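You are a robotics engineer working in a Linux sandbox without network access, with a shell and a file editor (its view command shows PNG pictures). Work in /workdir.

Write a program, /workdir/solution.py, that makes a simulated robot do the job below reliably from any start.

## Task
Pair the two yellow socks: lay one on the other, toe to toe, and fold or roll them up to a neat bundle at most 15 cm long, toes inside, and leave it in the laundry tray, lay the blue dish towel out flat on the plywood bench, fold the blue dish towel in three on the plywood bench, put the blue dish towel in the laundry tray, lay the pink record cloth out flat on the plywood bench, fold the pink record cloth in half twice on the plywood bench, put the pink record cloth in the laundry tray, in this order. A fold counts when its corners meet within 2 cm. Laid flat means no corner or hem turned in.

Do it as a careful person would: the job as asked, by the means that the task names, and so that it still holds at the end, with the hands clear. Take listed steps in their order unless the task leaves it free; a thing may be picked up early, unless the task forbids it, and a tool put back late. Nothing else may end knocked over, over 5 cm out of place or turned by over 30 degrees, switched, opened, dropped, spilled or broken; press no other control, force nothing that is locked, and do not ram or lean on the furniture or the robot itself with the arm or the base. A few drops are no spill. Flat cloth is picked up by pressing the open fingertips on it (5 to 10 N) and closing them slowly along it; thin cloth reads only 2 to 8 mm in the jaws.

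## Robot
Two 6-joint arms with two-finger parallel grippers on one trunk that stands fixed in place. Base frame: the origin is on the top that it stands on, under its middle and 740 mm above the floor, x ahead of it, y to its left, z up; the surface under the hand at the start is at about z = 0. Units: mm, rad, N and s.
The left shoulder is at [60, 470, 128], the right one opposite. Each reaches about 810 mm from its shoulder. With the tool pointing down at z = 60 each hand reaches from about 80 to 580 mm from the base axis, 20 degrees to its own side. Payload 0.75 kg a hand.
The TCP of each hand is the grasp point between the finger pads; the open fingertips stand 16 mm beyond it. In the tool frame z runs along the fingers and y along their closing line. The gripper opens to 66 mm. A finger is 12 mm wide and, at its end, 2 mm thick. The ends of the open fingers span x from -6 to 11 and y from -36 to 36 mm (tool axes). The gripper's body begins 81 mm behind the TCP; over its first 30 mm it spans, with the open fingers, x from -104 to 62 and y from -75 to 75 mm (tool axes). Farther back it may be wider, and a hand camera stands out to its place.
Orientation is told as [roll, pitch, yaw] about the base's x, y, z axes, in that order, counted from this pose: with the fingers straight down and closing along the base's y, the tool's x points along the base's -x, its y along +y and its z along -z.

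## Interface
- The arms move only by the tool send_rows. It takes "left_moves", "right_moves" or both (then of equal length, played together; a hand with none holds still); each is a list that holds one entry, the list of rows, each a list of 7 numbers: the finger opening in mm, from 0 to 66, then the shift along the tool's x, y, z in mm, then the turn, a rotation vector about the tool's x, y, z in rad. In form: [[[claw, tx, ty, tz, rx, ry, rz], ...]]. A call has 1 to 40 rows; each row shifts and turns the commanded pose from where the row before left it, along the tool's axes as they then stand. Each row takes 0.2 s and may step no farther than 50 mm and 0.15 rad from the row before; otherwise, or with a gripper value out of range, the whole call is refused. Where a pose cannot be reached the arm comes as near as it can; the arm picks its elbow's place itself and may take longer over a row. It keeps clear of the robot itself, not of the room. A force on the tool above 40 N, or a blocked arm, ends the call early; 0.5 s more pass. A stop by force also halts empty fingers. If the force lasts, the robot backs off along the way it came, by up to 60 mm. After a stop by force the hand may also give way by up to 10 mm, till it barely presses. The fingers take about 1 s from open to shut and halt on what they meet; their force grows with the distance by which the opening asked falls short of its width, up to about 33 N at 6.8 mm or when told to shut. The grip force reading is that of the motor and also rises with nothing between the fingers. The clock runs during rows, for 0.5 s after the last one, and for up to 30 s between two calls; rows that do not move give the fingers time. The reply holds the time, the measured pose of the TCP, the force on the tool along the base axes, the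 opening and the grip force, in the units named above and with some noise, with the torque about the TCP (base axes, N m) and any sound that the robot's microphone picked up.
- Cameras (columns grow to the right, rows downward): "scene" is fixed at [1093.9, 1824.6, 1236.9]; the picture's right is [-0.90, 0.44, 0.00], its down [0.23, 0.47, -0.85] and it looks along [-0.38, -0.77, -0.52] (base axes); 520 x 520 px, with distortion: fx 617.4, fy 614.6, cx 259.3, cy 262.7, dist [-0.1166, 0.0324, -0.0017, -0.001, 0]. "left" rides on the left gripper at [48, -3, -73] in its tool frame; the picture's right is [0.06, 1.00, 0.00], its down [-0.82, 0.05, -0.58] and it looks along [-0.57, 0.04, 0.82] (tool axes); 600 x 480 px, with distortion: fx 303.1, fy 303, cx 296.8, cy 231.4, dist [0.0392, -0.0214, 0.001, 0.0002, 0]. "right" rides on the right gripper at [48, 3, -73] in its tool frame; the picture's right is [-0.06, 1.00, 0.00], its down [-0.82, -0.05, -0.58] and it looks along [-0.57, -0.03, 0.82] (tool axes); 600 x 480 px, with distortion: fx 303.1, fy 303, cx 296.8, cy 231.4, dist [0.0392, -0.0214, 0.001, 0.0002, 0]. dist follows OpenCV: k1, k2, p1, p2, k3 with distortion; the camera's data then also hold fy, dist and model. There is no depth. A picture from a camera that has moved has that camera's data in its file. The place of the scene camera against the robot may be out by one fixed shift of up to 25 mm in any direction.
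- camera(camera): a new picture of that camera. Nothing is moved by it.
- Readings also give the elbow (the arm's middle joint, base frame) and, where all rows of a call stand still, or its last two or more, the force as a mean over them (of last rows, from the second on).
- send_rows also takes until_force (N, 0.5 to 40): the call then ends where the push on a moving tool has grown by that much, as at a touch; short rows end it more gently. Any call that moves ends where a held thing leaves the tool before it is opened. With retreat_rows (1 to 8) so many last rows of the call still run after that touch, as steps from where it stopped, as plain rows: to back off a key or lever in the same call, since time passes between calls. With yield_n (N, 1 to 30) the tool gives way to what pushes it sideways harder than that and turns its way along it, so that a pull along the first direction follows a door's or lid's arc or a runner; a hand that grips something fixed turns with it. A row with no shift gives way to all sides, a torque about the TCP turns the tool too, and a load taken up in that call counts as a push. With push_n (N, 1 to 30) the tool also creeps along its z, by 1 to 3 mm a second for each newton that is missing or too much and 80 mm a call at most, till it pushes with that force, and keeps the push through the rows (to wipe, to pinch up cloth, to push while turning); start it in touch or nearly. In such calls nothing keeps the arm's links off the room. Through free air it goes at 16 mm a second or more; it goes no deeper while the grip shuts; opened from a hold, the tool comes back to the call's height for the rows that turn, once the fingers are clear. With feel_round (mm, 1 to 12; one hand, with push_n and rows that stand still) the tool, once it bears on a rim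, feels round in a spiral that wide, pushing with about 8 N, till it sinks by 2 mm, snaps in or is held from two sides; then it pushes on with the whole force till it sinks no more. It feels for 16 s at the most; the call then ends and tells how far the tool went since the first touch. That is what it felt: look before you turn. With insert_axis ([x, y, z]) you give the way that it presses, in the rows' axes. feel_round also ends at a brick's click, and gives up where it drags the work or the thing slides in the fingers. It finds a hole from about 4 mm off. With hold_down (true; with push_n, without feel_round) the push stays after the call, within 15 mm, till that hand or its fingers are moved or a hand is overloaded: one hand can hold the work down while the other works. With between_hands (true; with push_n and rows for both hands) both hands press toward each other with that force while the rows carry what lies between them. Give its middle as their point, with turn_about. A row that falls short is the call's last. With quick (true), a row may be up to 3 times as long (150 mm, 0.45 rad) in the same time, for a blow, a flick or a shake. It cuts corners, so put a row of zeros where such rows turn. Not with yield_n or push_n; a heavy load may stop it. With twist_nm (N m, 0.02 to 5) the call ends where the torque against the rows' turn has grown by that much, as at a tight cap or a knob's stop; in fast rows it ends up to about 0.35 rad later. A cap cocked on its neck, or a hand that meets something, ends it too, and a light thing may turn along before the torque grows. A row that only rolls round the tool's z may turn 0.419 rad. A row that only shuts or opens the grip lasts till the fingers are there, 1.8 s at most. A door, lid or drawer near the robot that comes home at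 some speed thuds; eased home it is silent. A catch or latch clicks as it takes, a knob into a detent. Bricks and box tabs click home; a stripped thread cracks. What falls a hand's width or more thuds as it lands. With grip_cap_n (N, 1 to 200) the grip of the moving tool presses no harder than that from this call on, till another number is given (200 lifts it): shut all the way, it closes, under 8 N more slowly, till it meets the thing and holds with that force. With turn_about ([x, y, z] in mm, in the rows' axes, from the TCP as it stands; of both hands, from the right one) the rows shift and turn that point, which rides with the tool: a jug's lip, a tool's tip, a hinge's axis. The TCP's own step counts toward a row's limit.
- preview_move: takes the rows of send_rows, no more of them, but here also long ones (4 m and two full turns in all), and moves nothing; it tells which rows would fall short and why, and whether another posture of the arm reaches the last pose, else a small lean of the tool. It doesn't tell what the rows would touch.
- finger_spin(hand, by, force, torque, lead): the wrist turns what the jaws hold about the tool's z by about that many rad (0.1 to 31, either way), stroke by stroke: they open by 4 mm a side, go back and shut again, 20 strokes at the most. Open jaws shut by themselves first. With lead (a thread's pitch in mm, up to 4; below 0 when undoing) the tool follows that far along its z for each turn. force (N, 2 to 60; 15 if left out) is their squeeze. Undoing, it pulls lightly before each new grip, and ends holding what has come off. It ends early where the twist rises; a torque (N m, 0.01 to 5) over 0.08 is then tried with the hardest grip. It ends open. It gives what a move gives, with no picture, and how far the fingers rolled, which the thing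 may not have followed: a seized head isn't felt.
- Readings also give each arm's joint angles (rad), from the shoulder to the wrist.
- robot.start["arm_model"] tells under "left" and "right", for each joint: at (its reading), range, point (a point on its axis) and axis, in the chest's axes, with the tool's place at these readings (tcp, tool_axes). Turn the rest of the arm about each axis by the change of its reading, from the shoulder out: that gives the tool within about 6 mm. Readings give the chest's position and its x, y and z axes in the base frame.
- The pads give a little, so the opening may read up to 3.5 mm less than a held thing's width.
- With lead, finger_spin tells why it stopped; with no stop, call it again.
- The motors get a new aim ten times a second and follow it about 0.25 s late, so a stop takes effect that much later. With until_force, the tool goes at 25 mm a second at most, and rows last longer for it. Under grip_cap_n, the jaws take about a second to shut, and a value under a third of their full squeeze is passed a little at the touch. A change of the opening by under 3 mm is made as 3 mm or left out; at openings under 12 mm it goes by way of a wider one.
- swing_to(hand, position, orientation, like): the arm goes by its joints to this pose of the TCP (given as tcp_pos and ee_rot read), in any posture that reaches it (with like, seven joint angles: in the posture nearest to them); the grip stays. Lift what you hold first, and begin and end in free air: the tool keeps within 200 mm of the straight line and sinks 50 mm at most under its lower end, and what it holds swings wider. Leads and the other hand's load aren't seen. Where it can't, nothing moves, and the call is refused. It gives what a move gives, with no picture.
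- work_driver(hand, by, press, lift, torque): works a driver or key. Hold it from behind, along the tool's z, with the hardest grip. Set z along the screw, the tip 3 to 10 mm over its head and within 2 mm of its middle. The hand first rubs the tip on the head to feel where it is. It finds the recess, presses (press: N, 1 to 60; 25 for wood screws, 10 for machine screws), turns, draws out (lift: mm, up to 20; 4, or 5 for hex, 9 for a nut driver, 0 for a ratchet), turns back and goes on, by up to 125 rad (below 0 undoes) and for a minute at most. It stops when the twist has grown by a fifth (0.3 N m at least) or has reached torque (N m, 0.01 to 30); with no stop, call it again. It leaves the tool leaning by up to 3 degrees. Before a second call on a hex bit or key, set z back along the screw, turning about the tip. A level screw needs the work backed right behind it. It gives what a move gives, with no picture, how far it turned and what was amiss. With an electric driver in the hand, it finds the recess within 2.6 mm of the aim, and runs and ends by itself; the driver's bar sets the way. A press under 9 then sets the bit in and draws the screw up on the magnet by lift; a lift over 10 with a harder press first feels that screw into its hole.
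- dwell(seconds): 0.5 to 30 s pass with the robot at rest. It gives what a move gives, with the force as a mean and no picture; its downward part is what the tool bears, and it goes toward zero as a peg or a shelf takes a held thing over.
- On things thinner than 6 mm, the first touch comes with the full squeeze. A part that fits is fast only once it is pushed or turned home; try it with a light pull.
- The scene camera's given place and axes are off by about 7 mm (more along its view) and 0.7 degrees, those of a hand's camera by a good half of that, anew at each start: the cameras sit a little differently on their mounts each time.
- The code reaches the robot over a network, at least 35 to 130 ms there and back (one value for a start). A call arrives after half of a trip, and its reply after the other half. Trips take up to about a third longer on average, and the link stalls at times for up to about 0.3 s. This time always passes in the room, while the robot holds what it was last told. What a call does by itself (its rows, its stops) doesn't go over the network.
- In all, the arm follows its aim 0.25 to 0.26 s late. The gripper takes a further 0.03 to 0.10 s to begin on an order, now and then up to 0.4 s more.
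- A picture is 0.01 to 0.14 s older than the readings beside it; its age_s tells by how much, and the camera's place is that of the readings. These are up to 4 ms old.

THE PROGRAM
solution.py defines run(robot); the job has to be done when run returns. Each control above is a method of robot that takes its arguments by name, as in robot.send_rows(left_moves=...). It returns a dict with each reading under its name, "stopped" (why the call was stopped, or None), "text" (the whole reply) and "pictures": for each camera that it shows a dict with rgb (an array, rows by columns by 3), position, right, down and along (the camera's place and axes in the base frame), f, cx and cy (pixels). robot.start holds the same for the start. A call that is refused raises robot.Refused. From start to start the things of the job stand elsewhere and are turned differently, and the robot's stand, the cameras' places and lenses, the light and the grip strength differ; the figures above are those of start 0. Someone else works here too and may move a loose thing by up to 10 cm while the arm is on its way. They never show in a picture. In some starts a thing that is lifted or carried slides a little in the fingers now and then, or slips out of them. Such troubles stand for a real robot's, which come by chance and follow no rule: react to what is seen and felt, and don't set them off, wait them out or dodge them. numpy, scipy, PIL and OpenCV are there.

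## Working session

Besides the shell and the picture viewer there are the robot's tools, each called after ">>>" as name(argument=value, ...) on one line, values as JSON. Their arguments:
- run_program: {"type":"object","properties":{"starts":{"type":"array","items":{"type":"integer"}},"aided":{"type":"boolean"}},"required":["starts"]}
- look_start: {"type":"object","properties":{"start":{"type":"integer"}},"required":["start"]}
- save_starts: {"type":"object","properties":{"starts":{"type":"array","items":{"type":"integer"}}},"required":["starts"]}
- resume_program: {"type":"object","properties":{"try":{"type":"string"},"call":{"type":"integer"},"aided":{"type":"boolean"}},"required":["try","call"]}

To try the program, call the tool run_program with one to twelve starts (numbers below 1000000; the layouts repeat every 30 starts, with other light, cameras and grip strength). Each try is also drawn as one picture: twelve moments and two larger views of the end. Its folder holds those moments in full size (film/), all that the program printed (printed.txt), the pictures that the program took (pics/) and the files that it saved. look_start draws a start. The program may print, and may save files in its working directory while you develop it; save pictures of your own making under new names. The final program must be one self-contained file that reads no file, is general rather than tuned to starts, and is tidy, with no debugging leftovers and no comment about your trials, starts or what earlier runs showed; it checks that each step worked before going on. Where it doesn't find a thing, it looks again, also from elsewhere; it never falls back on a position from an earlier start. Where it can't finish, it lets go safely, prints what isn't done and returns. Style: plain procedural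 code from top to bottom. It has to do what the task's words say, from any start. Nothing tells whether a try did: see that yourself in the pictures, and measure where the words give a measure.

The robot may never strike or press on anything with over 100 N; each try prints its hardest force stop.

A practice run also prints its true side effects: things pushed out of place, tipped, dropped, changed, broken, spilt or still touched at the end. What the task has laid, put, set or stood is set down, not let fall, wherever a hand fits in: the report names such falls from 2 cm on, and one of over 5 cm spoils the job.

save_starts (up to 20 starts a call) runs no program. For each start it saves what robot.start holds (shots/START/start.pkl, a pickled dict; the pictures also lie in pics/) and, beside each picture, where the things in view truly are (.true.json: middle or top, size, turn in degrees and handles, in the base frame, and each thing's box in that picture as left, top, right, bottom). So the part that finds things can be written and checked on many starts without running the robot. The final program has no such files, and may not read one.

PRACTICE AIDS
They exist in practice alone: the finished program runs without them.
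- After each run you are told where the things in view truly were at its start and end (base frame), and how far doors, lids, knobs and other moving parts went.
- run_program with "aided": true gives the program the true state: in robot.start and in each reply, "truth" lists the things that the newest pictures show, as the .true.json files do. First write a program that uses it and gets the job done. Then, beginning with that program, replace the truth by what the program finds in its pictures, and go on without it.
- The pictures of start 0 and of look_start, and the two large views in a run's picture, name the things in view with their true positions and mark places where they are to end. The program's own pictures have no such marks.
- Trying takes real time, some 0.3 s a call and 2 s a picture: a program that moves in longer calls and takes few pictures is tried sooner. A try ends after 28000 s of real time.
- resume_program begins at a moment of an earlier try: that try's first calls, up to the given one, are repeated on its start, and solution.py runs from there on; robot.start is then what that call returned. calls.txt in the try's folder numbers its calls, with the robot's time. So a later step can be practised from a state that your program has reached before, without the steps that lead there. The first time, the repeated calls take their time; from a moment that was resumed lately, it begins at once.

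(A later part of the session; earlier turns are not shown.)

```bash
cd /workdir/dev; cat c_hand.py
```

```text
# ---------------------------------------------------------------- going places and looking

SURVEY = [(0.15, -0.15, 1.45, 0, 1.85, 0.15), (0.2, -0.5, 2.0, 0, 1.2, -0.3), (0.7, 0.1, 1.5, 0, 1.55, 0.6),
          (0.5, 0.1, 0.9, 0, 2.1, -0.8), (0.85, 0.15, 0.65, 0, 2.05, 0), (0.6, 0.35, 0.9, 0, 1.9, 0.9),
          (0.6, 0.12, 0.92, 0.7, 1.87, 0.98)]
FAST, REACH = 480, 715


def other(hand):
    return HANDS[1 - HANDS.index(hand)]


def posture(hand, q):
    """The pose for joint angles of the right arm, mirrored for the left."""
    return pose_of(hand, *forward(hand, q * mirror(hand)))


def rest(hand):
    return pose((270, SIDE[hand] * 440), 260, -SIDE[hand] * 0.3)


def travel(goals, opening=OPEN):
    """Takes empty hands up and over to their poses, another hand out of the way; returns whether they got there."""
    goals = dict(goals)
    for hand in HANDS:
        if hand not in goals and norm(S['aim'][hand][:2] - goals[other(hand)][:2]) < 420:
            goals[hand] = rest(hand)
    for attempt in range(4):
        up = {h: raised(S['aim'][h], 110) for h in goals if S['aim'][h][2] < 100 and norm((S['aim'][h] - goals[h])[:2]) > 60}
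        legs = [{**up, 'speed': 350}] if up else []
        if attempt > 1:
            legs.append({h: rest(h) for h in HANDS})
        if move(*legs, {**goals, 'grip': dict.fromkeys(goals, opening), 'speed': FAST}, {'rows': 1}):
            return True
    log('RES travel failed', goals)  #DEV
    return False


def look(goals):
    travel(goals)
    pics = [snap(h) for h in goals]
    keep('look', pics)  #DEV
    return pics


def survey():
    """Pictures of the whole bench, from poses that differ enough to calibrate on."""
    pics = []
    for q in SURVEY:
        travel({h: posture(h, q) for h in HANDS})
        pics += [snap(h) for h in HANDS]
    return pics


def overview(y=0.0):
    """Pictures of a strip of the bench, 40 cm wide and from front to back."""
    return look({h: pose((370, y + SIDE[h] * 215), 340, -SIDE[h] * np.pi / 2, (0.08, -SIDE[h] * 0.17)) for h in HANDS})


def look_at(xy):
    """A picture of a place from above, by the nearer hand."""
    hand = min(HANDS, key=lambda h: distance(h, xy))
    out = bearing(hand, xy)
    xy = S['shoulder'][hand][:2] + np.clip(distance(hand, xy), 260, 800) * heading(out)
    for lean in np.arange(0, 1.3, 0.05):
        goal = pose(xy - (35 + 320 * np.sin(lean)) * heading(out), 320 * np.cos(lean), out, lean * heading(out))
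        goal[0] = max(goal[0], 170)
        if motor_angles(hand, goal) is not None:
            break
    return look({hand: goal})


def find(colour, pics, height=2.0, most=1):
    """The largest patches of a colour; takes more pictures till they are found and seen all round."""
    for attempt in range(6):
        found = patches(pics, colour, height)[:most]
        if not found or found[0]['area'] < 6000:
            pics = survey()
            continue
        hidden = [(s['line'][~s['seen']], s['centre']) for s in found if (~s['seen']).sum() > 8]
        if not hidden or attempt > 3:
            keep('find', pics)  #DEV
            return found
        points, centre = hidden[0]
        first = points[np.random.default_rng(attempt).integers(len(points))]
        place = points[np.linalg.norm(points - first, axis=1) < 120].mean(0)
        pics = pics + look_at(place + 40 * unit(place - centre))
    raise GiveUp('nothing %s is to be seen' % colour)


def tray_pictures():
    """Pictures of both halves of the tray."""
    centre = in_tray(-50, 0)
    if centre[1] < 250:
        return overview(centre[1])
    return [look({'left': pose(centre + vec(0, 55 * way), 360, way * np.pi / 2, (0.12, 0))})[0] for way in (1, -1)]


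def find_tray(pics):
    for attempt in range(3):
        tray = fit_tray(pics)
        if tray:
            S['tray'] = tray
            return
        pics = survey()
    raise GiveUp('the laundry tray is not to be seen')


def move_tray(centre, out):
    """Takes the tray by its left wall and slides it till it is seen at a place, with its axis along `out`."""
    def wall(centre, out):
        return pose(centre + (TRAY_SIZE[1] / 2 - 2) * across(out), TRAY_RIM - 17 + S['floor']['left'], angle_of(out))
    for attempt in range(5):
        if norm(S['tray']['centre'] - centre) < 25 and S['tray']['out'] @ out > 0.98:
            return
        grip, goal = wall(S['tray']['centre'], S['tray']['out']), wall(centre, out)
        if travel({'left': raised(grip, 70)}, 40) and move({'left': grip, 'speed': 80}, {'rows': 1}):
            grip[2] = goal[2] = 2 * grip[2] - where('left')[2]
            move({'left': grip, 'grip': {'left': 0}, 'rows': 5}, {'rows': 2})
            log('RES wall', state('left'), where('left') - grip)  #DEV
            if holds('left'):
                move({'left': goal, 'speed': 120}, {'rows': 2})
                S['tray'] = dict(S['tray'], centre=S['tray']['centre'] + (where('left') - grip)[:2])
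        let_go(['left'], 30)
        find_tray(tray_pictures())
    raise GiveUp('the laundry tray does not go where it should')


# ---------------------------------------------------------------- where and how to stand on a cloth

# A grip is the place where one fingertip stands on the cloth, and the way from the cloth's edge to that place.
DEPTH, INSET, PIN, RIM_GAP = 35.0, 16.0, 26.0, 24.0


def stance(hand, xy, yaw, lean=(0, 0), facing=0.0):
    """A pose on the bench, in reach, with the closing line level and as nearly square to `yaw` as can be.

    Of the two ways round it takes the one nearer to `facing`, and of `lean` the part that keeps the line level.
    """
    out = bearing(hand, xy)
    xy = S['shoulder'][hand][:2] + np.clip(distance(hand, xy), 150, REACH) * heading(out)
    spare = (18 + 18 * max(np.sin(out - yaw), 0)) * heading(out)
    for share in np.linspace(1, 0, 11):
        ahead = out + share * wrap(2 * (yaw - out)) / 2
        way, behind = heading(ahead), out + wrap(ahead + np.pi - out)
        turn = behind if np.cos(ahead - facing) < 0 and abs(behind - out) < 2.6 else ahead
        found = within_reach(hand, pose(xy + spare, 0, turn, way * (way @ lean)), way, 1 - 0.25 * share - way @ lean)
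        if found is not None:
            break
    else:
        found = pose(xy + spare, 0, out)
    return raised(shifted(found, -spare), TRAY_FLOOR * (beyond_rim(xy, S['tray']) < 0))


def lean_for(gap):
    """How far two hands lean toward each other, so that their bodies stay clear at this distance."""
    return float(np.clip(0.18 + (215 - gap) / 190, 0.18, 0.7))


def stances(grips, turns=None):
    """The poses for grips, such that the hands can go on to turn by so much."""
    poses = {}
    for hand, (at, inward) in grips.items():
        span = grips.get(other(hand), grips[hand])[0] - at
        facing = (bearing(hand, at) - SIDE[hand] - turns[hand]) / 2 if turns else S['aim'][hand][3]
        poses[hand] = stance(hand, at, angle_of(inward) + np.pi / 2, lean_for(norm(span)) * unit(span), facing)
    return poses


def wrist_gap(grips, turn):
    """How far the two wrists stay apart while they look at these grips."""
    left, right = (backed(p, 300) for p in stances(grips, dict.fromkeys(HANDS, turn)).values())
    return norm((left - right)[:2])


def clears_rim(grip, opening=OPEN):
    gaps = beyond_rim(grip[0] - np.outer([0, opening], grip[1]), S['tray'])
    return gaps.min() > RIM_GAP or gaps.max() < -RIM_GAP


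def off_rim(grip, opening=OPEN):
    """The grip, moved deeper into the cloth where a finger would meet the tray's rim; None if that is no help."""
    deeper = [(grip[0] + more * grip[1], grip[1]) for more in range(0, 50, 4)]
    return next((g for g in deeper if clears_rim(g, opening)), None)


def effort(hand, grip):
    """How awkward a grip is for a hand: nought in easy reach, infinite out of reach."""
    at, inward = grip
    if distance(hand, at) > REACH or not clears_rim(grip, 56):
        return np.inf
    p = stance(hand, at, angle_of(inward) + np.pi / 2)
    cramped = max(0, 220 - distance(hand, at)) / 30 + max(0, 150 - at[0]) / 15
    return norm(p[4:]) + 5 * abs(heading(p[3]) @ inward) + cramped


def handier(grip):
    return min(HANDS, key=lambda h: (effort(h, grip) + distance(h, grip[0]) / 1000, distance(h, grip[0])))


def moved_to(hand, xy, z, turn=0.0):
    """A hand's present pose, moved to a place and turned as far as its wrist allows."""
    out = bearing(hand, xy)
    return pose(xy, z, out + np.clip(S['aim'][hand][3] + turn - out, -2.7, 2.7))


# ---------------------------------------------------------------- pinching and stroking

# A try at a pinch: how much the closing line is tilted, how much farther in it is set, and how hard it is pressed.
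TRIES = [(0.0, 0, 7), (0.04, 6, 10), (-0.035, 10, 10)]


def holds(hand):
    return S['grip'][hand] == 0 and S['last'][hand + '_opening'] > 0.4


def press(targets, above, force=7):
    """Sets the fingertips down on their places with a light force; returns False if they met something higher."""
    move({**{h: raised(p, above + S['floor'][h]) for h, p in targets.items()}, 'speed': 300})
    aims = {h: shifted(p, (p - where(h))[:2] - 3 * heading(bearing(h, p))) for h, p in targets.items()}
    depth = {h: S['floor'][h] + targets[h][2] - 2.5 - force / 2 for h in targets}
    for attempt in range(6):
        move({**{h: raised(aims[h], depth[h]) for h in targets}, 'speed': 100}, {'rows': 1})
        light = [h for h in targets if S['last'][h + '_contact_force'][2] < force]
        if not light:
            break
        for h in light:
            depth[h] -= 4
    heights = {h: where(h)[2] - p[2] for h, p in targets.items()}
    if max(heights.values()) > 27:
        log('RES high', heights)  #DEV
        return False
    S['floor'].update({h: float(np.clip(z, -10, 8)) for h, z in heights.items()})
    return True


def levelled(hand, p):
    """A pose, tilted along its closing line by what the hand has been found to need for both fingertips to touch."""
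    return tilted(p, S['roll'][hand] * across(heading(p[3])))


def jaw(pin, way, opening, pile):
    """The pose with one fingertip on a pile of this height at `pin`, and the other on the bench behind it."""
    opening = max(opening, 1.7 * pile, 11 * (pile > 0))
    tilt = np.arcsin(pile / (opening + 1e-9))
    return raised(tilted(shifted(pin, -opening / 2 * np.cos(tilt) * way), tilt * way), pin[2] + pile / 2)


def sweep_up(pins, ways, opening, top, pile, force):
    """Sets one finger of each hand on its pin and sweeps the cloth up against it with the other, along `ways`."""
    starts = {h: jaw(p, ways[h], opening, pile) for h, p in pins.items()}
    above = {h: raised(p, top + 60) for h, p in starts.items()}
    if not (move({**above, 'grip': dict.fromkeys(pins, opening), 'speed': FAST}) and press(starts, top + 16, force)):
        return False
    info = {h: f"err={(where(h) - starts[h])[:2].round(0)} z={where(h)[2]:.0f} F={S['last'][h + '_contact_force'][2]}" for h in pins}  #DEV
    legs = [{**{h: S['aim'][h] - starts[h] + jaw(p, ways[h], width, pile) for h, p in pins.items()},
             'grip': dict.fromkeys(pins, width)} for width in np.linspace(opening, 0, 7 + int(pile / 3))[1:]]
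    lifted = {h: raised(jaw(shifted(p, 15 * ways[h]), ways[h], 0, pile), p[2] + S['floor'][h] + pile + 30) for h, p in pins.items()}
    lift = {**lifted, 'speed': 70}, {'rows': 1}
    if not move(*legs, {'rows': 2}, *lift):
        move({'grip': dict.fromkeys(pins, 0)}, *lift)
    log('RES pinch', opening, force, pile, {h: info[h] + f" -> {state(h)} lean={pins[h][4:]} roll={S['roll'][h]:.3f}" for h in pins})  #DEV
    return True


def pinch(shape, targets, inward, opening, top, pile, tries):
    """Pinches a thing at the targets; a hand that comes up empty makes the next of the tries."""
    closing = {h: across(heading(p[3])) for h, p in targets.items()}
    sense = {h: np.sign(closing[h] @ inward[h]) for h in targets}
    empty = list(targets)
    for tilt, inset, force in tries:
        trials = {}
        for hand in empty:
            p, along = levelled(hand, targets[hand]), heading(targets[hand][3])
            p = shifted(p, inset * along * np.sign(along @ (shape['centre'] - p[:2])))
            trials[hand] = tilted(p, tilt * sense[hand] * closing[hand])
        if not sweep_up(trials, {h: sense[h] * closing[h] for h in empty}, opening, top, pile, force):
            break
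        for hand in filter(holds, empty):
            S['roll'][hand] = float(np.clip(S['roll'][hand] + 0.5 * tilt * sense[hand] * (top == 0), -0.05, 0.05))
        empty = [h for h in targets if not holds(h)]
        if not empty:
            return True
    return False


def sight(shape, poses, grips):
    """By hand, how far a close look along the fingers shows a thing's outline from where it was; None if it has moved."""
    pics = look({h: backed(p, 150) for h, p in poses.items()})
    drifts = {pic['hand']: drift(shape, pic, grips[pic['hand']][0]) for pic in pics}
    S['doubted'] = not S['doubted'] and any(d is None for d in drifts.values())
    if S['doubted']: log('RES doubted')  #DEV
    return None if S['doubted'] else {h: vec(0, 0) if d is None else d for h, d in drifts.items()}


def take(shape, grips, turns, opening=52, top=0, pile=0.0, tries=TRIES):
    """Looks closely once more and pinches a thing; returns what the look showed if every hand has it, else None.

    `top` is how high it may stand, `pile` how thick its layers are when pressed.
    """
    targets = stances(grips, turns)
    drifts = sight(shape, {h: raised(p, top) for h, p in targets.items()}, grips)
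    if drifts:
        targets = {h: shifted(p, drifts[h]) for h, p in targets.items()}
        if pinch(shape, targets, {h: grips[h][1] for h in grips}, opening, top, pile, tries):
            return drifts
        put_down(grips)
    return None


def tilted(p, by):
    return p + np.r_[0, 0, 0, 0, by]


def stroke(grips, top=0):
    """Pins cloth with one finger and opens the other outward over it, which lays a curled hem or corner down."""
    grips = {h: off_rim(grip) for h, grip in grips.items() if off_rim(grip) and distance(h, grip[0]) < REACH}
    starts = {h: tilted(levelled(h, p), -0.03 * grips[h][1]) for h, p in stances(grips).items()}
    if grips and travel({h: raised(p, top + 60) for h, p in starts.items()}, 4) and press(starts, top + 22):
        ends = {h: raised(shifted(S['aim'][h], -31 * grips[h][1]), S['aim'][h][2] + 1) for h in grips}
        move({**ends, 'grip': dict.fromkeys(grips, OPEN), 'rows': 7}, {'rows': 1},
             {**{h: raised(p, top + 60) for h, p in ends.items()}, 'speed': 150})


def slide(at, way, goal):
    """Presses the right hand's open fingertips on a folded cloth and draws it to a place, turning `way` to the left."""
    start = levelled('right', pose(at, 0, wrap(angle_of(way) - np.pi / 2)))
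    if travel({'right': raised(start, 80)}, 58) and press({'right': start}, 28, 5):
        aim = S['aim']['right']
        stations = [at, goal] if abs(start[3]) > 0.8 else [goal]
        move(*[{'right': levelled('right', pose(xy + aim[:2] - at, aim[2], 0.0)), 'speed': 130} for xy in stations], {'rows': 1}, push_n=6)
    move({'right': raised(S['aim']['right'], 80), 'speed': 150})
    realign('right')


def pull_apart(grips, by):
    """Presses a cloth down at two grips and draws them so much farther apart."""
    def gap():
        return norm((where('left') - where('right'))[:2])
    starts = stances(grips)
    if travel({h: raised(p, 70) for h, p in starts.items()}, 12) and press(starts, 22):
        goal = gap() + by
        for attempt in range(3):
            if goal - gap() > 2:
                move({**{h: shifted(S['aim'][h], (gap() - goal) / 2 * grips[h][1]) for h in HANDS}, 'speed': 25}, {'rows': 1})
        log('RES pulled', round(by), round(gap() - goal))  #DEV
    move({**{h: raised(S['aim'][h], 70) for h in HANDS}, 'speed': 150})


# ---------------------------------------------------------------- carrying and letting go

def carry(*legs):
    """Moves with cloth in the hands; returns False as soon as a hand has lost it or cannot go on."""
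    hands = [h for h in HANDS if any(h in leg for leg in legs)]
    for attempt in range(4):
        if not all(holds(h) for h in hands):
            break
        if move(*legs):
            return all(holds(h) for h in hands)
        gaps = [sum(norm(leg[h][:3] - S['aim'][h][:3]) for h in hands if h in leg) or np.inf for leg in legs]
        legs = legs[int(np.argmin(gaps)):]
    log('RES lost', {h: state(h) for h in hands})  #DEV
    return False


def let_go(hands, opening, brush=None):
    """Opens the fingers and draws them off upward, aslant as far as they are tilted along their closing line.

    With a way to `brush` they first pass low over what they held, so that a hem cannot fall back on the cloth.
    """
    low, above = {}, {}
    for hand in hands:
        p, closing = S['aim'][hand], across(heading(S['aim'][hand][3]))
        aslant = closing * (closing @ p[4:])
        if brush is not None:
            low[hand] = p = tilted(raised(shifted(p, 48 * brush), p[2] + 13), -aslant)
        above[hand] = raised(shifted(p, -55 * aslant * (brush is None)), p[2] + 60)
    for attempt in range(3):
        if move({'grip': dict.fromkeys(hands, opening)}, *[{**low, 'speed': 100}] * bool(low), {**above, 'speed': 200}):
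            break


def put_down(hands):
    """Lowers whatever the hands still hold where they are, and lets go."""
    low = {h: raised(S['aim'][h], min(S['aim'][h][2], 45)) for h in hands if holds(h)}
    if low:
        move({**low, 'speed': 150})
    let_go(hands, 50)


def set_down(legs, places, opening, brush=None):
    """Carries cloth along the legs and the last bit down to its places, making up for the sag of the arms, and lets go."""
    if carry(*legs):
        sag = {h: np.r_[(where(h) - S['aim'][h])[:3], 0, 0, 0] for h in places}
        if carry({**{h: raised(p, p[2] + S['floor'][h]) - sag[h] for h, p in places.items()}, 'speed': 100}):
            log('RES down', {h: (where(h) - p)[:3].round(0) for h, p in places.items()})  #DEV
            if D.get('peek'): peek('down', places); note('laid down', 'pink')  #DEV
            let_go(places, opening, brush)
            return True
    put_down(places)
    return False


def hoist(goals):
    """The legs that take held cloth to the poses, rising first; two hands keep their distance while they turn."""
    legs = []
    for share, rise in ((0.1, 0.45), (0.35, 0.85), (0.68, 1), (1, 1)):
        leg = {h: S['aim'][h] + vec(share, share, rise, share, share, share) * (p - S['aim'][h]) for h, p in goals.items()}
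        if len(leg) == 2:
            before, span, after = ((poses['left'] - poses['right'])[:2] for poses in (S['aim'], leg, goals))
            short = (1 - share) * norm(before) + share * norm(after) - norm(span)
            leg = {h: shifted(p, SIDE[h] * short / 2 * unit(span)) for h, p in leg.items()}
        legs.append({**leg, 'speed': 330})
    return legs


def hand_gap():
    return norm((S['aim']['left'] - S['aim']['right'])[:2])


def stretch(most):
    """Draws the hands apart till the cloth between them is taut; returns the distance at which it just is."""
    def apart(by):
        return {h: shifted(S['aim'][h], vec(0, SIDE[h] * by / 2)) for h in HANDS}
    gap = hand_gap()
    # The first bit takes up the friction of the joints, which would pass for the pull of the cloth.
    move({**apart(14), 'speed': 40})
    f0 = [S['last'][h + '_contact_force'][1] for h in HANDS]  #DEV
    move(apart(max(most - gap, 20)), until_force=5)
    log('RES stretch', round(gap), round(hand_gap()), f0, [S['last'][h + '_contact_force'][1] for h in HANDS], [state(h) for h in HANDS], str(S['last']['stopped'])[:30])  #DEV
    return max(gap, hand_gap() - 20)


def spread(places, run, hang, opening=26, brush=None, glide=0.0):
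    """Lets held cloth hang, then lays it out by sinking along `run` to the places, and lets go.

    With a `glide` it first sinks only a little over that distance, so that the hem is swept back as it lands.
    """
    def stage(left, z):
        return {h: raised(shifted(p, -left * unit(run)), p[2] + z) for h, p in places.items()}
    far = norm(run)
    landing = [stage(far + glide - 8, hang + 8), stage(0.85 * far, 0.75 * hang)] if glide else [stage(0.76 * far, 0.93 * hang)]
    legs = [{'rows': 2}, *landing, stage(0.43 * far, (0.5 if glide else 0.6) * hang), stage(35, min(48, 0.35 * hang)), stage(10, 18)]
    return set_down(hoist(stage(far + glide, hang + 35)) + legs, places, opening, brush)


def leaning_back(hand, p, way):
    """A pose with the fingers pointing back against `way` as far as can be, so that a hem let go falls forward."""
    trials = (tilted(p, -lean * way) for lean in np.arange(0.6, 0, -0.05))
    return next((t for t in trials if motor_angles(hand, raised(t, 40)) is not None and motor_angles(hand, t) is not None), p)


def flip(places, opening=26):
    """Folds the held edge over to the places, along a path on which the cloth hangs without pulling."""
    starts = S['aim']
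    half = np.mean([norm((places[h] - starts[h])[:2]) for h in places]) / 2
    legs = [{**{h: raised(starts[h] + share * (p - starts[h]), p[2] + 18 + rise * half) for h, p in places.items()}, 'speed': 170}
            for share, rise in ((0.12, 0.25), (0.36, 0.64), (0.5, 0.7), (0.66, 0.58), (0.95, 0.05))]
    return set_down(legs, places, opening)


# ---------------------------------------------------------------- taking hold of a heap or a pile

def tip_grip(shape, tip):
    body = GRID[shape['mask']]
    inward = unit(body[np.linalg.norm(body - tip, axis=1) < 55].mean(0) - tip)
    return tip + (DEPTH + 3) * inward, inward


def middle_grips(shape):
    """Grips round about the middle of a patch."""
    room = ndimage.distance_transform_edt(shape['mask'])
    middle = GRID[np.unravel_index((room - np.linalg.norm(GRID - shape['centre'], axis=-1) / 20).argmax(), room.shape)]
    return [(middle + 25 * heading(a), heading(a)) for a in np.arange(8) * np.pi / 4]


def best_tip(shape, hands, shun=()):
    """The hand and the grip for the tip that juts out most, and lies far from the places to shun."""
    far = np.linalg.norm(shape['line'] - shape['centre'], axis=1)
    corners, options = corners_of(shape), [(-8, grip) for grip in middle_grips(shape)]
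    for i in np.nonzero(far == ndimage.maximum_filter1d(far, 31, mode='wrap'))[0]:
        grip = tip_grip(shape, shape['line'][i])
        flaw = min([c['flaw'] for c in corners if norm(c['at'] - shape['line'][i]) < 15] + [8])
        options.append((far[i] / 30 - flaw / 4 + min([norm(grip[0] - p) for p in shun], default=0) / 60, off_rim(grip) or grip))
    others = ndimage.binary_dilation(shape['all'] & ~shape['mask'], iterations=7)
    options = [(effort(hand, grip) + 4 * rank - gain + 5 * others[cell_of(grip[0] - 58 * grip[1])], hand, grip)
               for gain, grip in options for rank, hand in enumerate(hands)]
    cost, hand, grip = min(options, key=lambda option: option[0])
    if cost == np.inf:
        raise GiveUp('the %s thing lies out of reach' % shape['colour'])
    return hand, grip


def trail(shape, hand, grip, goal, run, hang):
    """Lifts a thing by one grip and draws it out over the bench, the held tip first."""
    way = unit(run)
    turn = wrap(angle_of(-way) - angle_of(grip[1]))
    log('RES trail', hand, grip, goal)  #DEV
    if not (take(shape, {hand: grip}, {hand: turn}, 58, top=30) and spread({hand: moved_to(hand, goal, 8, turn)}, run, hang, 30)):
        return False
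    behind = goal - 15 * way, -way
    stroke({hand if effort(hand, behind) < 1 else handier(behind): behind}, 10)
    return True


def end_grip(shape, way, depth):
    """A grip in the middle of the end from which `way` leads into a folded thing, and the length behind it."""
    inward, body = axis_of(shape, way), GRID[shape['mask']]
    along = body @ inward
    middle = body[along < along.min() + 2 * depth].mean(0)
    along = along[np.abs(cross(body - middle, inward)) < 12]
    return (middle + (along.min() + depth - middle @ inward) * inward, inward), np.ptp(along) - depth


def put_in_tray(shape, out, side, pile, depth):
    """Takes a folded thing by its left end and lays it in the tray; returns it anew."""
    find_tray(tray_pictures())
    way, thick = S['tray']['side'], pile > 10
    for attempt in range(4):
        grip, behind = end_grip(shape, vec(0, -1), depth)
        turn = wrap(angle_of(-way) - angle_of(grip[1]))
        if take(shape, {'left': grip}, {'left': turn}, min(depth + 20, OPEN), 45 if thick else 20, pile):
            break
        shape = find(shape['colour'], look_at(shape['centre']), shape['height'])[0]
    else:
        return shape
    peek('scooped', ['left']); note('scooped', shape['colour'].replace('yellow', 'sock'))  #DEV
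    goal = in_tray(out, side) + (behind - depth) / 2 * way
    place = leaning_back('left', moved_to('left', goal, TRAY_FLOOR + 12 + pile / 2, turn), way)
    if thick:
        spread({'left': place}, 110 * way, behind + 20, 60)
    else:
        # A cloth is drawn over the rim, since its layers would part if it hung.
        rim = in_tray(out, -TRAY_SIZE[1] / 2)
        path = (rim - 60 * way, 85), (rim + 35 * way, 85), (goal - 15 * way, 36)
        set_down([{'left': pose(xy, z, place[3], place[4:]), 'speed': 150} for xy, z in path], {'left': place}, 44)
    peek('released', ['left'])  #DEV
    pics = tray_pictures()
    find_tray(pics)
    return find(shape['colour'], pics, shape['height'] + TRAY_FLOOR)[0]


def lies_in_tray(shape):
    return beyond_rim(shape['line'], S['tray']).max() < 6
```

```bash
cd /workdir/dev; cat e_cloth.py
```

```text
# ---------------------------------------------------------------- laying a cloth out flat

TOWEL = dict(name='blue dish towel', colour='blue', width=277.0, length=402.0, lane=10.0)
RECORD_CLOTH = dict(name='pink record cloth', colour='pink', width=259.0, length=259.0, lane=20.0)
TRAILS = {'right': (vec(190, 140), vec(0.6, -0.8)), 'left': (vec(450, 200), vec(-0.55, -0.83))}
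PARKING = vec(295, -435)
NEARLY_FLAT, RIDGE = 0.85, 44.0


def share_of(cloth, shape):
    return shape['area'] / (cloth['width'] * cloth['length'])


def hem_grips(shape, box):
    """Grips on the hem at which a box begins, as near to its two corners as the cloth lies under the finger."""
    grips = []
    for j in (0, 1):
        along, inward = unit(box[0, 1 - j] - box[0, j]), unit(box[1, j] - box[0, j])
        places = [box[0, j] + inset * along + DEPTH * inward for inset in INSET + np.arange(0, 61, 5)]
        grips.append((next((at for at in places if shape['mask'][cell_of(at - 10 * along)]), places[-1]), inward))
    return grips


def corner_grips(shape, corner, inward):
    """Three ways to pinch a corner, each with its cost: square to the hem that is to be held, along its own axis, or along the hem."""
    along = across(inward) * np.sign(across(inward) @ corner['inward'])
    ways, costs = (inward, corner['inward'], along), (0.0, 0.6 * abs(corner['inward'] @ inward) + 0.1, 1.2)
    if shape['doubled'] and corner['angle'] > 1.15:
        # With both fingers standing on the cloth, the pinch takes only the upper of two layers.
        grips = [(corner['at'] + 27 * corner['inward'] + RIDGE * way, way) for way in ways]
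    else:
        grips = [(corner['at'] + 23 * corner['inward'] + (26 - 10 * corner['inward'] @ way) * way, way) for way in ways]
        grips[1] = tip_grip(shape, corner['at'])
    return zip(costs, grips)


def holds_on(cloth, shape):
    """The ways to hold a cloth in two places, each with its cost: best are two sound corners of a short hem."""
    width, length, line = cloth['width'], cloth['length'], shape['line']
    options = []
    if share_of(cloth, shape) > NEARLY_FLAT:
        for way in (vec(1, 0), vec(0, 1), vec(0, -1), vec(-1, 0)):
            box = box_of(shape, way)
            dents, hem, long = sum(min(dent(shape, at), 30) for at in box[0]), *sides_of(box)[1][[0]], sides_of(box)[1].mean() > width + 50
            options.append((dents / 6 - 6 + 7 * long + min(max((length if long else width) - hem - 8, 0) / 8, 5), hem_grips(shape, box)))
        return options
    for a, b in permutations([c for c in corners_of(shape) if c['angle'] < 2.15], 2):
        arc = np.roll(line, -a['index'], 0)[:(b['index'] - a['index']) % len(line)]
        span, along = norm(b['at'] - a['at']), unit(b['at'] - a['at'])
        if len(arc) > len(line) / 2 or span < 175:
            continue
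        bulge = cross(arc - a['at'], along)
        lines = (0, width), (1, length), (2.5, np.hypot(width, length))
        cost = min([cost + abs(full - span) / 60 for cost, full in lines if span < full + 14], default=9)
        cost += min(bulge.max(), 120) / 40 + max(-bulge.min() - 20, 0) / 10 + sum(max(c['angle'] - 1.75, 0) / 0.2 for c in (a, b))
        for (more_a, grip_a), (more_b, grip_b) in product(*(corner_grips(shape, c, across(along)) for c in (a, b))):
            options.append((cost + more_a + more_b, [grip_a, grip_b]))
    return options


def best_hold(cloth, shape, anew, shun):
    """The most promising two-handed hold, with the turn that brings the hands abreast; None if none is any good.

    If it is to be done `anew`, a hold that turns the cloth is preferred, since the last one did no good.
    """
    best, least = None, 7.0
    for cost, pair in sorted(holds_on(cloth, shape), key=lambda option: option[0]):
        for left, right in (pair, pair[::-1]):
            span = left[0] - right[0]
            turn = wrap(np.pi / 2 - angle_of(span))
            room = norm(span) - 45 * sum(abs(inward @ unit(span)) for at, inward in pair)
            if cost < least and abs(turn) < 1.85 and room > 140 + 70 * np.clip(abs(turn) - 0.5, 0, 1):
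                again = all(any(norm(at - p) < 60 for p in shun) for at, inward in pair)
                total = cost + 0.4 * abs(turn) + anew * (abs(turn) < 0.6) + 2.5 * again + effort('left', left) + effort('right', right)
                if total < least and wrist_gap({'left': left, 'right': right}, turn) > 235:
                    best, least = ({'left': left, 'right': right}, turn), total
    log('RES hold', round(least, 1), best)  #DEV
    return best


def lay(cloth, shape, grips, turn):
    """Lifts a cloth with both hands, pulls it taut and lays it out, held hem first; returns where it was let go.

    A hem is laid down on its other face: so the crease of the pinch curls it up and does not tuck it under.
    """
    def abreast(x, z):
        # A cloth that is held by its long side goes to the right, where both hands will reach its short hem.
        y = min(cloth['lane'] if gap < width + 10 else -100, tray_edge() - 60 - gap / 2)
        return {h: pose((x, y + SIDE[h] * gap / 2), z, yaws[h], (0, -SIDE[h] * lean_for(gap))) for h in HANDS}

    if not take(shape, grips, dict.fromkeys(grips, turn), RIDGE + 2 if shape['doubled'] else 52):
        return [at for at, inward in grips.values()]
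    width, length, gap = cloth['width'], cloth['length'], hand_gap()
    yaws = {h: np.clip(S['aim'][h][3] + turn + SIDE[h], -2.1, 2.1) - SIDE[h] for h in HANDS}
    inward = {h: turned(grips[h][1], turn) for h in HANDS}
    slack = min((full - 2 * INSET - gap for full in (width, length)), key=abs)
    if abs(slack) < 25:
        gap += max(slack, 0) / 2
    elif carry(*hoist(abreast(270, 300))):
        gap = stretch(np.hypot(width, length) - 60)
    hang = (length if gap < width + 10 else width) - DEPTH
    way = vec(-1 if (inward['left'] + inward['right'])[0] < -0.5 and gap < length else 1, 0)
    run = min(hang + (35 if abs(gap + 2 * INSET - width) < 20 else 110), 390 if way[0] > 0 else 370)
    places = {h: leaning_back(h, p, way) for h, p in abreast(150 + run if way[0] > 0 else 220, 7).items()}
    log('RES lay', 'away' if way[0] > 0 else 'toward', round(gap), run, [p[4:] for p in places.values()])  #DEV
    if not spread(places, run * way, hang, brush=way):
        return []
    if D.get('lay'): snap('left'); note('released', cloth['colour']); peek('released')  #DEV
    inward = {h: vec(-way[0] * abs(v[0]), v[1]) for h, v in inward.items()}
    stroke({h: (p[:2] + PIN * inward[h], inward[h]) for h, p in places.items()})
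    return [p[:2] for p in places.values()]


def flaws_of(cloth, shape, slack):
    """Where a cloth that lies nearly flat falls short of its full outline: by how much, and a grip to stroke from."""
    box = box_of(shape, vec(1, 0))
    sizes = np.array(sides_of(box))
    full = vec(cloth['length'], cloth['width'])[::1 if sizes[0].mean() > sizes[1].mean() else -1]
    axes = unit((box[1] - box[0]).sum(0)), unit((box[:, 1] - box[:, 0]).sum(0))
    flaws = []
    for u, v in np.ndindex(5, 5):
        inward = vec((u == 0) - (u == 4), (v == 0) - (v == 4))
        if inward.any():
            along, beside = vec(4 - u, u) / 4, vec(4 - v, v) / 4
            at, way = beside @ (along @ box.swapaxes(0, 1)), unit(inward @ axes)
            short = (np.abs(inward) * (np.maximum(full - 8, sizes.max(1) - 4) - [beside @ sizes[0], along @ sizes[1]])).max()
            flaws.append((max(dent(shape, at) + 1, short), at + max(52, 2 * dent(shape, at) + 18) * way, way))
    worst = []
    for size, at, way in sorted(flaws, key=lambda flaw: -flaw[0]):
        if size > 11 + slack and all(norm(at - grip[0]) > 100 for _, grip in worst):
            worst.append((size, (at, way)))
    log('RES flat?', sizes.round(0).tolist(), round(max(f[0] for f in flaws), 1), [g[1][0].round(0).tolist() for g in worst])  #DEV
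    return worst


def flatten(cloth, shape, shun):
    """Lifts, lays and strokes a cloth again and again, till it lies flat with its length away from the robot.

    Returns it, and the way from the hem that was held last to the other one.
    """
    widest, in_vain, slack, stroked, hold = 0.0, 0, 0.0, False, None
    for attempt in attempts(40):
        share = share_of(cloth, shape)
        note(f"flatten {attempt} share {share:.2f}", cloth['colour'])  #DEV
        if share > NEARLY_FLAT:
            box, flaws = box_of(shape, vec(1, 0)), flaws_of(cloth, shape, slack)
            handy = (sides_of(box)[0].mean() > cloth['length'] - 50 and unit(box[1, 0] - box[0, 0])[0] > 0.92
                     and abs(shape['centre'][1] - cloth['lane']) < 70 and 125 < box[..., 0].min() and box[..., 0].max() < 630)
            if handy and not flaws:
                return shape, vec(-1 if shun and shun[0][0] > shape['centre'][0] else 1, 0)
            if handy and flaws[0][0] < 45 and not stroked:
                for size, grip in flaws[:4]:
                    stroke({handier(grip): grip})
                shape, stroked = find(cloth['colour'], overview(shape['centre'][1]))[0], True
                slack += 1 if slack else 3
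                continue
        in_vain, widest = (0 if share > min(widest + 0.04, NEARLY_FLAT) else in_vain + 1), max(widest, share)
        shape['doubled'] = share < 0.6 and (hold is not None or shape['area'] > 0.88 * size_of(shape).prod())
        log('RES doubled', shape['doubled'])  #DEV
        hold = best_hold(cloth, shape, 3 * in_vain * (share < NEARLY_FLAT), shun) if in_vain < 3 and share > 0.38 else None
        if hold:
            shun = lay(cloth, shape, *hold)
        else:
            hand, grip = best_tip(shape, ('right', 'left'), shun)
            start, way = TRAILS[hand]
            hang = np.hypot(cloth['width'], cloth['length']) - DEPTH - 20
            run = way * min(hang + 110, 540 if hand == 'right' else 420)
            shun, widest = [start + run if trail(shape, hand, grip, start + run, run, hang) else grip[0]], 0.0
        shape, stroked = find(cloth['colour'], overview(cloth['lane'] - 30 if hold else -110))[0], False
    raise GiveUp('the %s does not lie flat' % cloth['name'])


# ---------------------------------------------------------------- folding a cloth and putting it away

FOLD_X, OVERHANG, FLAT_DEPTH = 380.0, 29.0, 25.0
TRAY_AT_HAND = vec(335, 50)

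# The least and the most that a folded cloth may measure, in width and length, when its corners meet.
IN_THREE, IN_HALF, IN_FOUR = ((128, 268), (146, 291)), ((124, 254), (143, 284)), ((123, 126), (141, 143))


def square_up(shape):
    """Draws a flat cloth that lies askew out along its shorter diagonal, or its corners could not meet."""
    for attempt in range(2):
        box = box_of(shape, vec(1, 0))
        diagonals = [(box[end, 1], box[1 - end, 0]) for end in (0, 1)]
        spans = [np.ptp(shape['line'] @ unit(left - right)) for left, right in diagonals]
        note(f"skew {spans[0] - spans[1]:.0f}", shape['colour'])  #DEV
        if np.ptp(spans) < 9:
            break
        ends = diagonals[np.argmin(spans)]
        inward = unit(ends[1] - ends[0])
        pull_apart({h: (at + 42 * SIDE[h] * inward, SIDE[h] * inward) for h, at in zip(HANDS, ends)}, 0.48 * np.ptp(spans) + 3)
        shape = find(shape['colour'], overview(shape['centre'][1]))[0]
    else: note('skew end', shape['colour'])  #DEV
    return shape


def grips_across(box, share, beyond):
    """By hand, grips near both sides of a box, so far beyond the line that cuts it at a share of its length."""
    line, inward = (1 - share) * box[0] + share * box[1], unit((box[1] - box[0]).sum(0))
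    line = line[np.argsort(-line[:, 1])] + beyond * inward
    return {h: (at + 20 * unit(line.mean(0) - at), inward) for h, at in zip(HANDS, line)}


def take_crease(shape, box, share):
    """Pinches a ridge up along the line at this share of a cloth's length; returns whether both hands have it."""
    grips = grips_across(box, share, RIDGE / 2)
    here = take(boxed(shape, box), grips, dict.fromkeys(grips, 0.0), RIDGE, tries=[(tilt, inset, 11) for tilt, inset, force in TRIES])
    note(f"fold {box.reshape(4, 2).round(0).tolist()} here {here}", shape['colour'])  #DEV
    return bool(here)


def fold_in_three(shape, way):
    """Takes a cloth a third along `way` and lays that crease on the far hem, the first third trailing on top."""
    box = box_of(shape, way)
    ends = grips_across(box, 1.0, 4 - RIDGE / 2)
    there = sight(boxed(shape, box), stances(ends, dict.fromkeys(ends, 0.0)), ends)
    if there and take_crease(shape, box, 1 / 3):
        places = {h: pose(at + there[h], 10, S['aim'][h][3], S['aim'][h][4:]) for h, (at, inward) in ends.items()}
        if flip({h: leaning_back(h, p, ends[h][1]) for h, p in places.items()}):
            snap('left'); note('laid', shape['colour'])  #DEV
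            stroke({h: (p[:2] - PIN * ends[h][1], -ends[h][1]) for h, p in places.items()})
    return find(shape['colour'], overview(shape['centre'][1]), 6.0)[0]


def fold_in_half(shape, way):
    """Lifts a cloth by its middle line till both halves hang, and lays them down along `way`, the crease leading."""
    box, goal = box_of(shape, way), vec(FOLD_X, -30) + 58 * way
    if take_crease(shape, box, 0.5):
        gap, turn = hand_gap(), wrap(angle_of(way) - angle_of((box[1] - box[0]).sum(0)))
        places = {h: pose(goal + vec(0, SIDE[h] * gap / 2), 8, p[3] + turn, p[4:]) for h, p in S['aim'].items()}
        if spread({h: leaning_back(h, p, way) for h, p in places.items()}, 150 * way, 115, 30, glide=105):
            snap('left'); note('laid', shape['colour'])  #DEV
            stroke({h: (p[:2] - PIN * way, -way) for h, p in places.items()})
    return find(shape['colour'], overview(shape['centre'][1]), 6.0)[0]


def look_at_edge():
    """Pictures of the right edge of the bench; notes where that is."""
    pics = look_at(vec(FOLD_X, -430))
    S['edge'] = right_edge(pics, FOLD_X)
    return pics


def overhang(shape, length, way, aside):
    """Slides a folded cloth till the end from which `way` leads into it juts out over the right edge of the bench.

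    Returns it anew, and a grip on that end, so far `aside` from its middle and away from the robot.
    """
    reach = min(92, 0.57 * length)
    for attempt in range(6):
        box = box_of(shape, way)
        inward = unit((box[1] - box[0]).sum(0))
        end = box[1].mean(0) - length * inward
        juts = S['edge'] - end[1]
        note(f"overhang {juts:.0f} {inward}", shape['colour'])  #DEV
        if attempt == 5 or -4 < juts - OVERHANG < 9 and inward[1] > 0.993:
            return shape, (end - aside * across(inward) + min(FLAT_DEPTH, juts - 5) * inward, inward)
        beyond = np.clip(0.6 * (juts - OVERHANG), -3, 6)
        slide(end + reach * inward, inward, vec(FOLD_X, S['edge'] - OVERHANG + reach + beyond))
        shape, way = find(shape['colour'], look_at_edge(), shape['height'])[0], vec(0, 1)


def take_overhang(tips, inward):
    """Reaches in from beside the bench, one finger under the jutting end, and grips all its layers flat."""
    def lag():
        return np.r_[(where('right') - S['aim']['right'])[:3], 0, 0, 0]
    grip = pose(tips, 3, angle_of(inward) - np.pi / 2, 1.35 * inward)
    beside = raised(shifted(grip, -35 * inward), -3)
    travel({'right': raised(beside, 110)}, 56)
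    for attempt in range(3):
        if (move({'right': beside, 'speed': 200}, {'right': shifted(beside, 10 * inward), 'speed': 50}, {'rows': 1})
                and move({'right': raised(shifted(grip, 5 * inward), 1) - lag(), 'speed': 80}, {'rows': 1})):
            move({'right': grip - lag(), 'grip': {'right': 0}, 'rows': 5}, {'rows': 4})
            peek('shut', ['right']); log('RES gripped', where('right') - grip, state('right'))  #DEV
        on_bench = S['last']['right_opening'] > 22
        if holds('right') and not on_bench:
            return True
        move({'grip': {'right': 56}, 'rows': 4}, {'right': beside, 'speed': 80})
        if not on_bench:
            break
        grip = shifted(grip, -7 * inward)
    move({'right': raised(beside, 110)})
    return False


def lay_flap(shape, far, inward, length):
    """Turns the held end of a strip over onto its far end, which it sights on the way, since the strip may slide."""
    def stage(xy, z, lean):
        return pose(xy, z, angle_of(inward) - np.pi / 2, lean * inward)
    start = where('right')[:2]
    way = (2 * (far - start) @ inward - length) * inward
    legs = [{'right': stage(start + share * way, 5 + rise * norm(way), lean), 'speed': 120}
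            for share, rise, lean in ((0.04, 0.12, 1.0), (0.2, 0.31, 0.6), (0.45, 0.4, 0.1), (0.68, 0.33, -0.35))]
    if not carry(*legs, {'rows': 1}):
        return put_down(['right'])
    slid = drift(dict(shape, window=25), snap('right'), far)
    note(f"over {slid} depth {length - (far - start) @ inward:.0f}", shape['colour'])  #DEV
    goal = start + way + (0 if slid is None else slid @ inward) * inward
    set_down([{'right': stage(goal - 10 * inward, 34, -0.7), 'speed': 120}], {'right': stage(goal, 15, -0.7)}, 24, inward)


def fold_over(shape, way):
    """Folds a strip's right end onto its left end at the edge of the bench; its crease lies toward `way`."""
    length = sides_of(box_of(shape, vec(0, 1)))[0].mean()
    look_at_edge()
    for attempt in range(3):
        shape, (tips, inward) = overhang(shape, length, vec(0, 1), -11 * way[0])
        box = box_of(shape, inward)
        far = tips + (box[1].mean(0) - tips) @ inward * inward
        note(f"fold {box.reshape(4, 2).round(0).tolist()} here {S['edge']} {length:.0f}", shape['colour'])  #DEV
        if take_overhang(tips, inward):
            lay_flap(boxed(shape, box), far, inward, length)
        shape = find(shape['colour'], look_at_edge(), 7.0)[0]
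        if size_of(shape)[1] < 240 or size_of(shape)[0] > 150:
            break
    return shape


def lift_into_tray(shape, way):
    """Takes a square pack by the side from which `way` leads into it and lays it in the tray; returns it anew.

    Only the right hand gets a finger under the pack, at the edge of the bench, so the tray is brought within its reach.
    """
    length, aside = sides_of(box_of(shape, way))[0].mean(), -8 * way[0]
    find_tray(tray_pictures())
    home = S.setdefault('home', S['tray'])
    try:
        move_tray(TRAY_AT_HAND, vec(1, 0))
        for way in (way, vec(0, 1), vec(0, 1)):
            if take_overhang(*overhang(find(shape['colour'], look_at_edge(), 7.0)[0], length, way, aside)[1]):
                side = S['tray']['side']
                place = pose(in_tray(88, -100), TRAY_FLOOR + 14, angle_of(side) - np.pi / 2, 0.7 * side)
                peek('lifted', ['right']); note('scooped', 'pink')  #DEV
                spread({'right': place}, -140 * side, 112, 24)
                break
    finally:
        move_tray(home['centre'], home['out'])
    return find(shape['colour'], tray_pictures(), 11.0)[0]


def corner_toward(shape, way):
    """The corner of a folded cloth that lies farthest along `way`, and the direction that halves it."""
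    box = box_of(shape, vec(1, 0))
    i, j = np.unravel_index((box @ way).argmax(), (2, 2))
    return box[i, j], unit(unit(box[1 - i, j] - box[i, j]) + unit(box[i, 1 - j] - box[i, j]))


def is_folded(shape, limits, ways, gap):
    """Whether a folded cloth has the square outline of its size, and its corners toward the `ways` meet within the gap."""
    size, slack = size_of(shape), max(gap - 20, 0) / 2
    judge(f"size {size} fill {shape['area'] / size.prod():.2f}", shape)  #DEV
    if not ((limits[0] < size + slack).all() and (size - slack < limits[1]).all() and shape['area'] > 0.9 * size.prod()):
        return False
    for way in ways:
        at, inward = corner_toward(shape, way)
        hand = min(HANDS, key=lambda h: distance(h, at))
        out = bearing(hand, at)
        pic = look({hand: pose(at - 25 * inward, 55 + shape['height'], out + wrap(angle_of(inward) - out))})[0]
        note(f"gap {corner_gap(pic, shape, at, inward):.0f} {way}", shape['colour']); log('RES gapat', *at, *inward, shape['height'])  #DEV
        if corner_gap(pic, shape, at, inward) > gap:
            return False
    return True


def fold_towel(shape, way, gap):
    """Folds the towel in three and puts it in the tray; returns it anew, and whether all went well."""
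    corners = [vec(x, y) for x in (-1, 1) for y in (1, -1)]
    shape = fold_in_three(shape, -way)
    if not is_folded(shape, IN_THREE, corners, gap + 4):
        return shape, False
    shape = put_in_tray(shape, -80, 13, 3.5, 42)
    return shape, lies_in_tray(shape) and is_folded(shape, IN_THREE, corners, gap + 4)


def fold_record_cloth(shape, way, gap):
    """Folds the record cloth in half twice and puts it in the tray; returns it anew, and whether all went well."""
    left = vec(0, 1)
    shape = fold_in_half(shape, way)
    if not is_folded(shape, IN_HALF, (left - way, -left - way), gap):
        return shape, False
    shape = fold_over(shape, way)
    if not is_folded(shape, IN_FOUR, [left - way], gap):
        return shape, False
    shape = lift_into_tray(shape, way)
    return shape, lies_in_tray(shape) and is_folded(shape, IN_FOUR, [-left - way], gap + 1)


def fold_away(cloth, fold, pics):
    """Lays a cloth out flat, folds it and puts it in the tray; begins anew where a step comes out badly."""
    shape, shun = find(cloth['colour'], pics, 8.0)[0], []
    for attempt in attempts(12):
        shape, way = flatten(cloth, shape, shun)
        shape, done = fold(square_up(shape), way, 19 + attempt)
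        if done:
            return
        shun = [at + 50 * inward for at, inward in (corner_toward(shape, way + vec(0, y)) for y in (1, -1))]
    raise GiveUp('the %s does not stay folded' % cloth['name'])


def park(cloth, pics):
    """Moves a heap to the far right, out of the way of the other things."""
    for attempt in range(4):
        shape = find(cloth['colour'], pics, 12.0)[0]
        if shape['line'][:, 1].max() < -285:
            break
        grip = min(middle_grips(shape), key=lambda g: effort('right', g) + abs(g[1][0]))
        if take(shape, {'right': grip}, {'right': 0.0}, 60, top=50):
            place = moved_to('right', PARKING, 30)
            set_down(hoist({'right': raised(place, 230)}) + [{'right': raised(place, 50)}], {'right': place}, 60)
        pics = look_at(PARKING) + look_at(shape['centre'])
```

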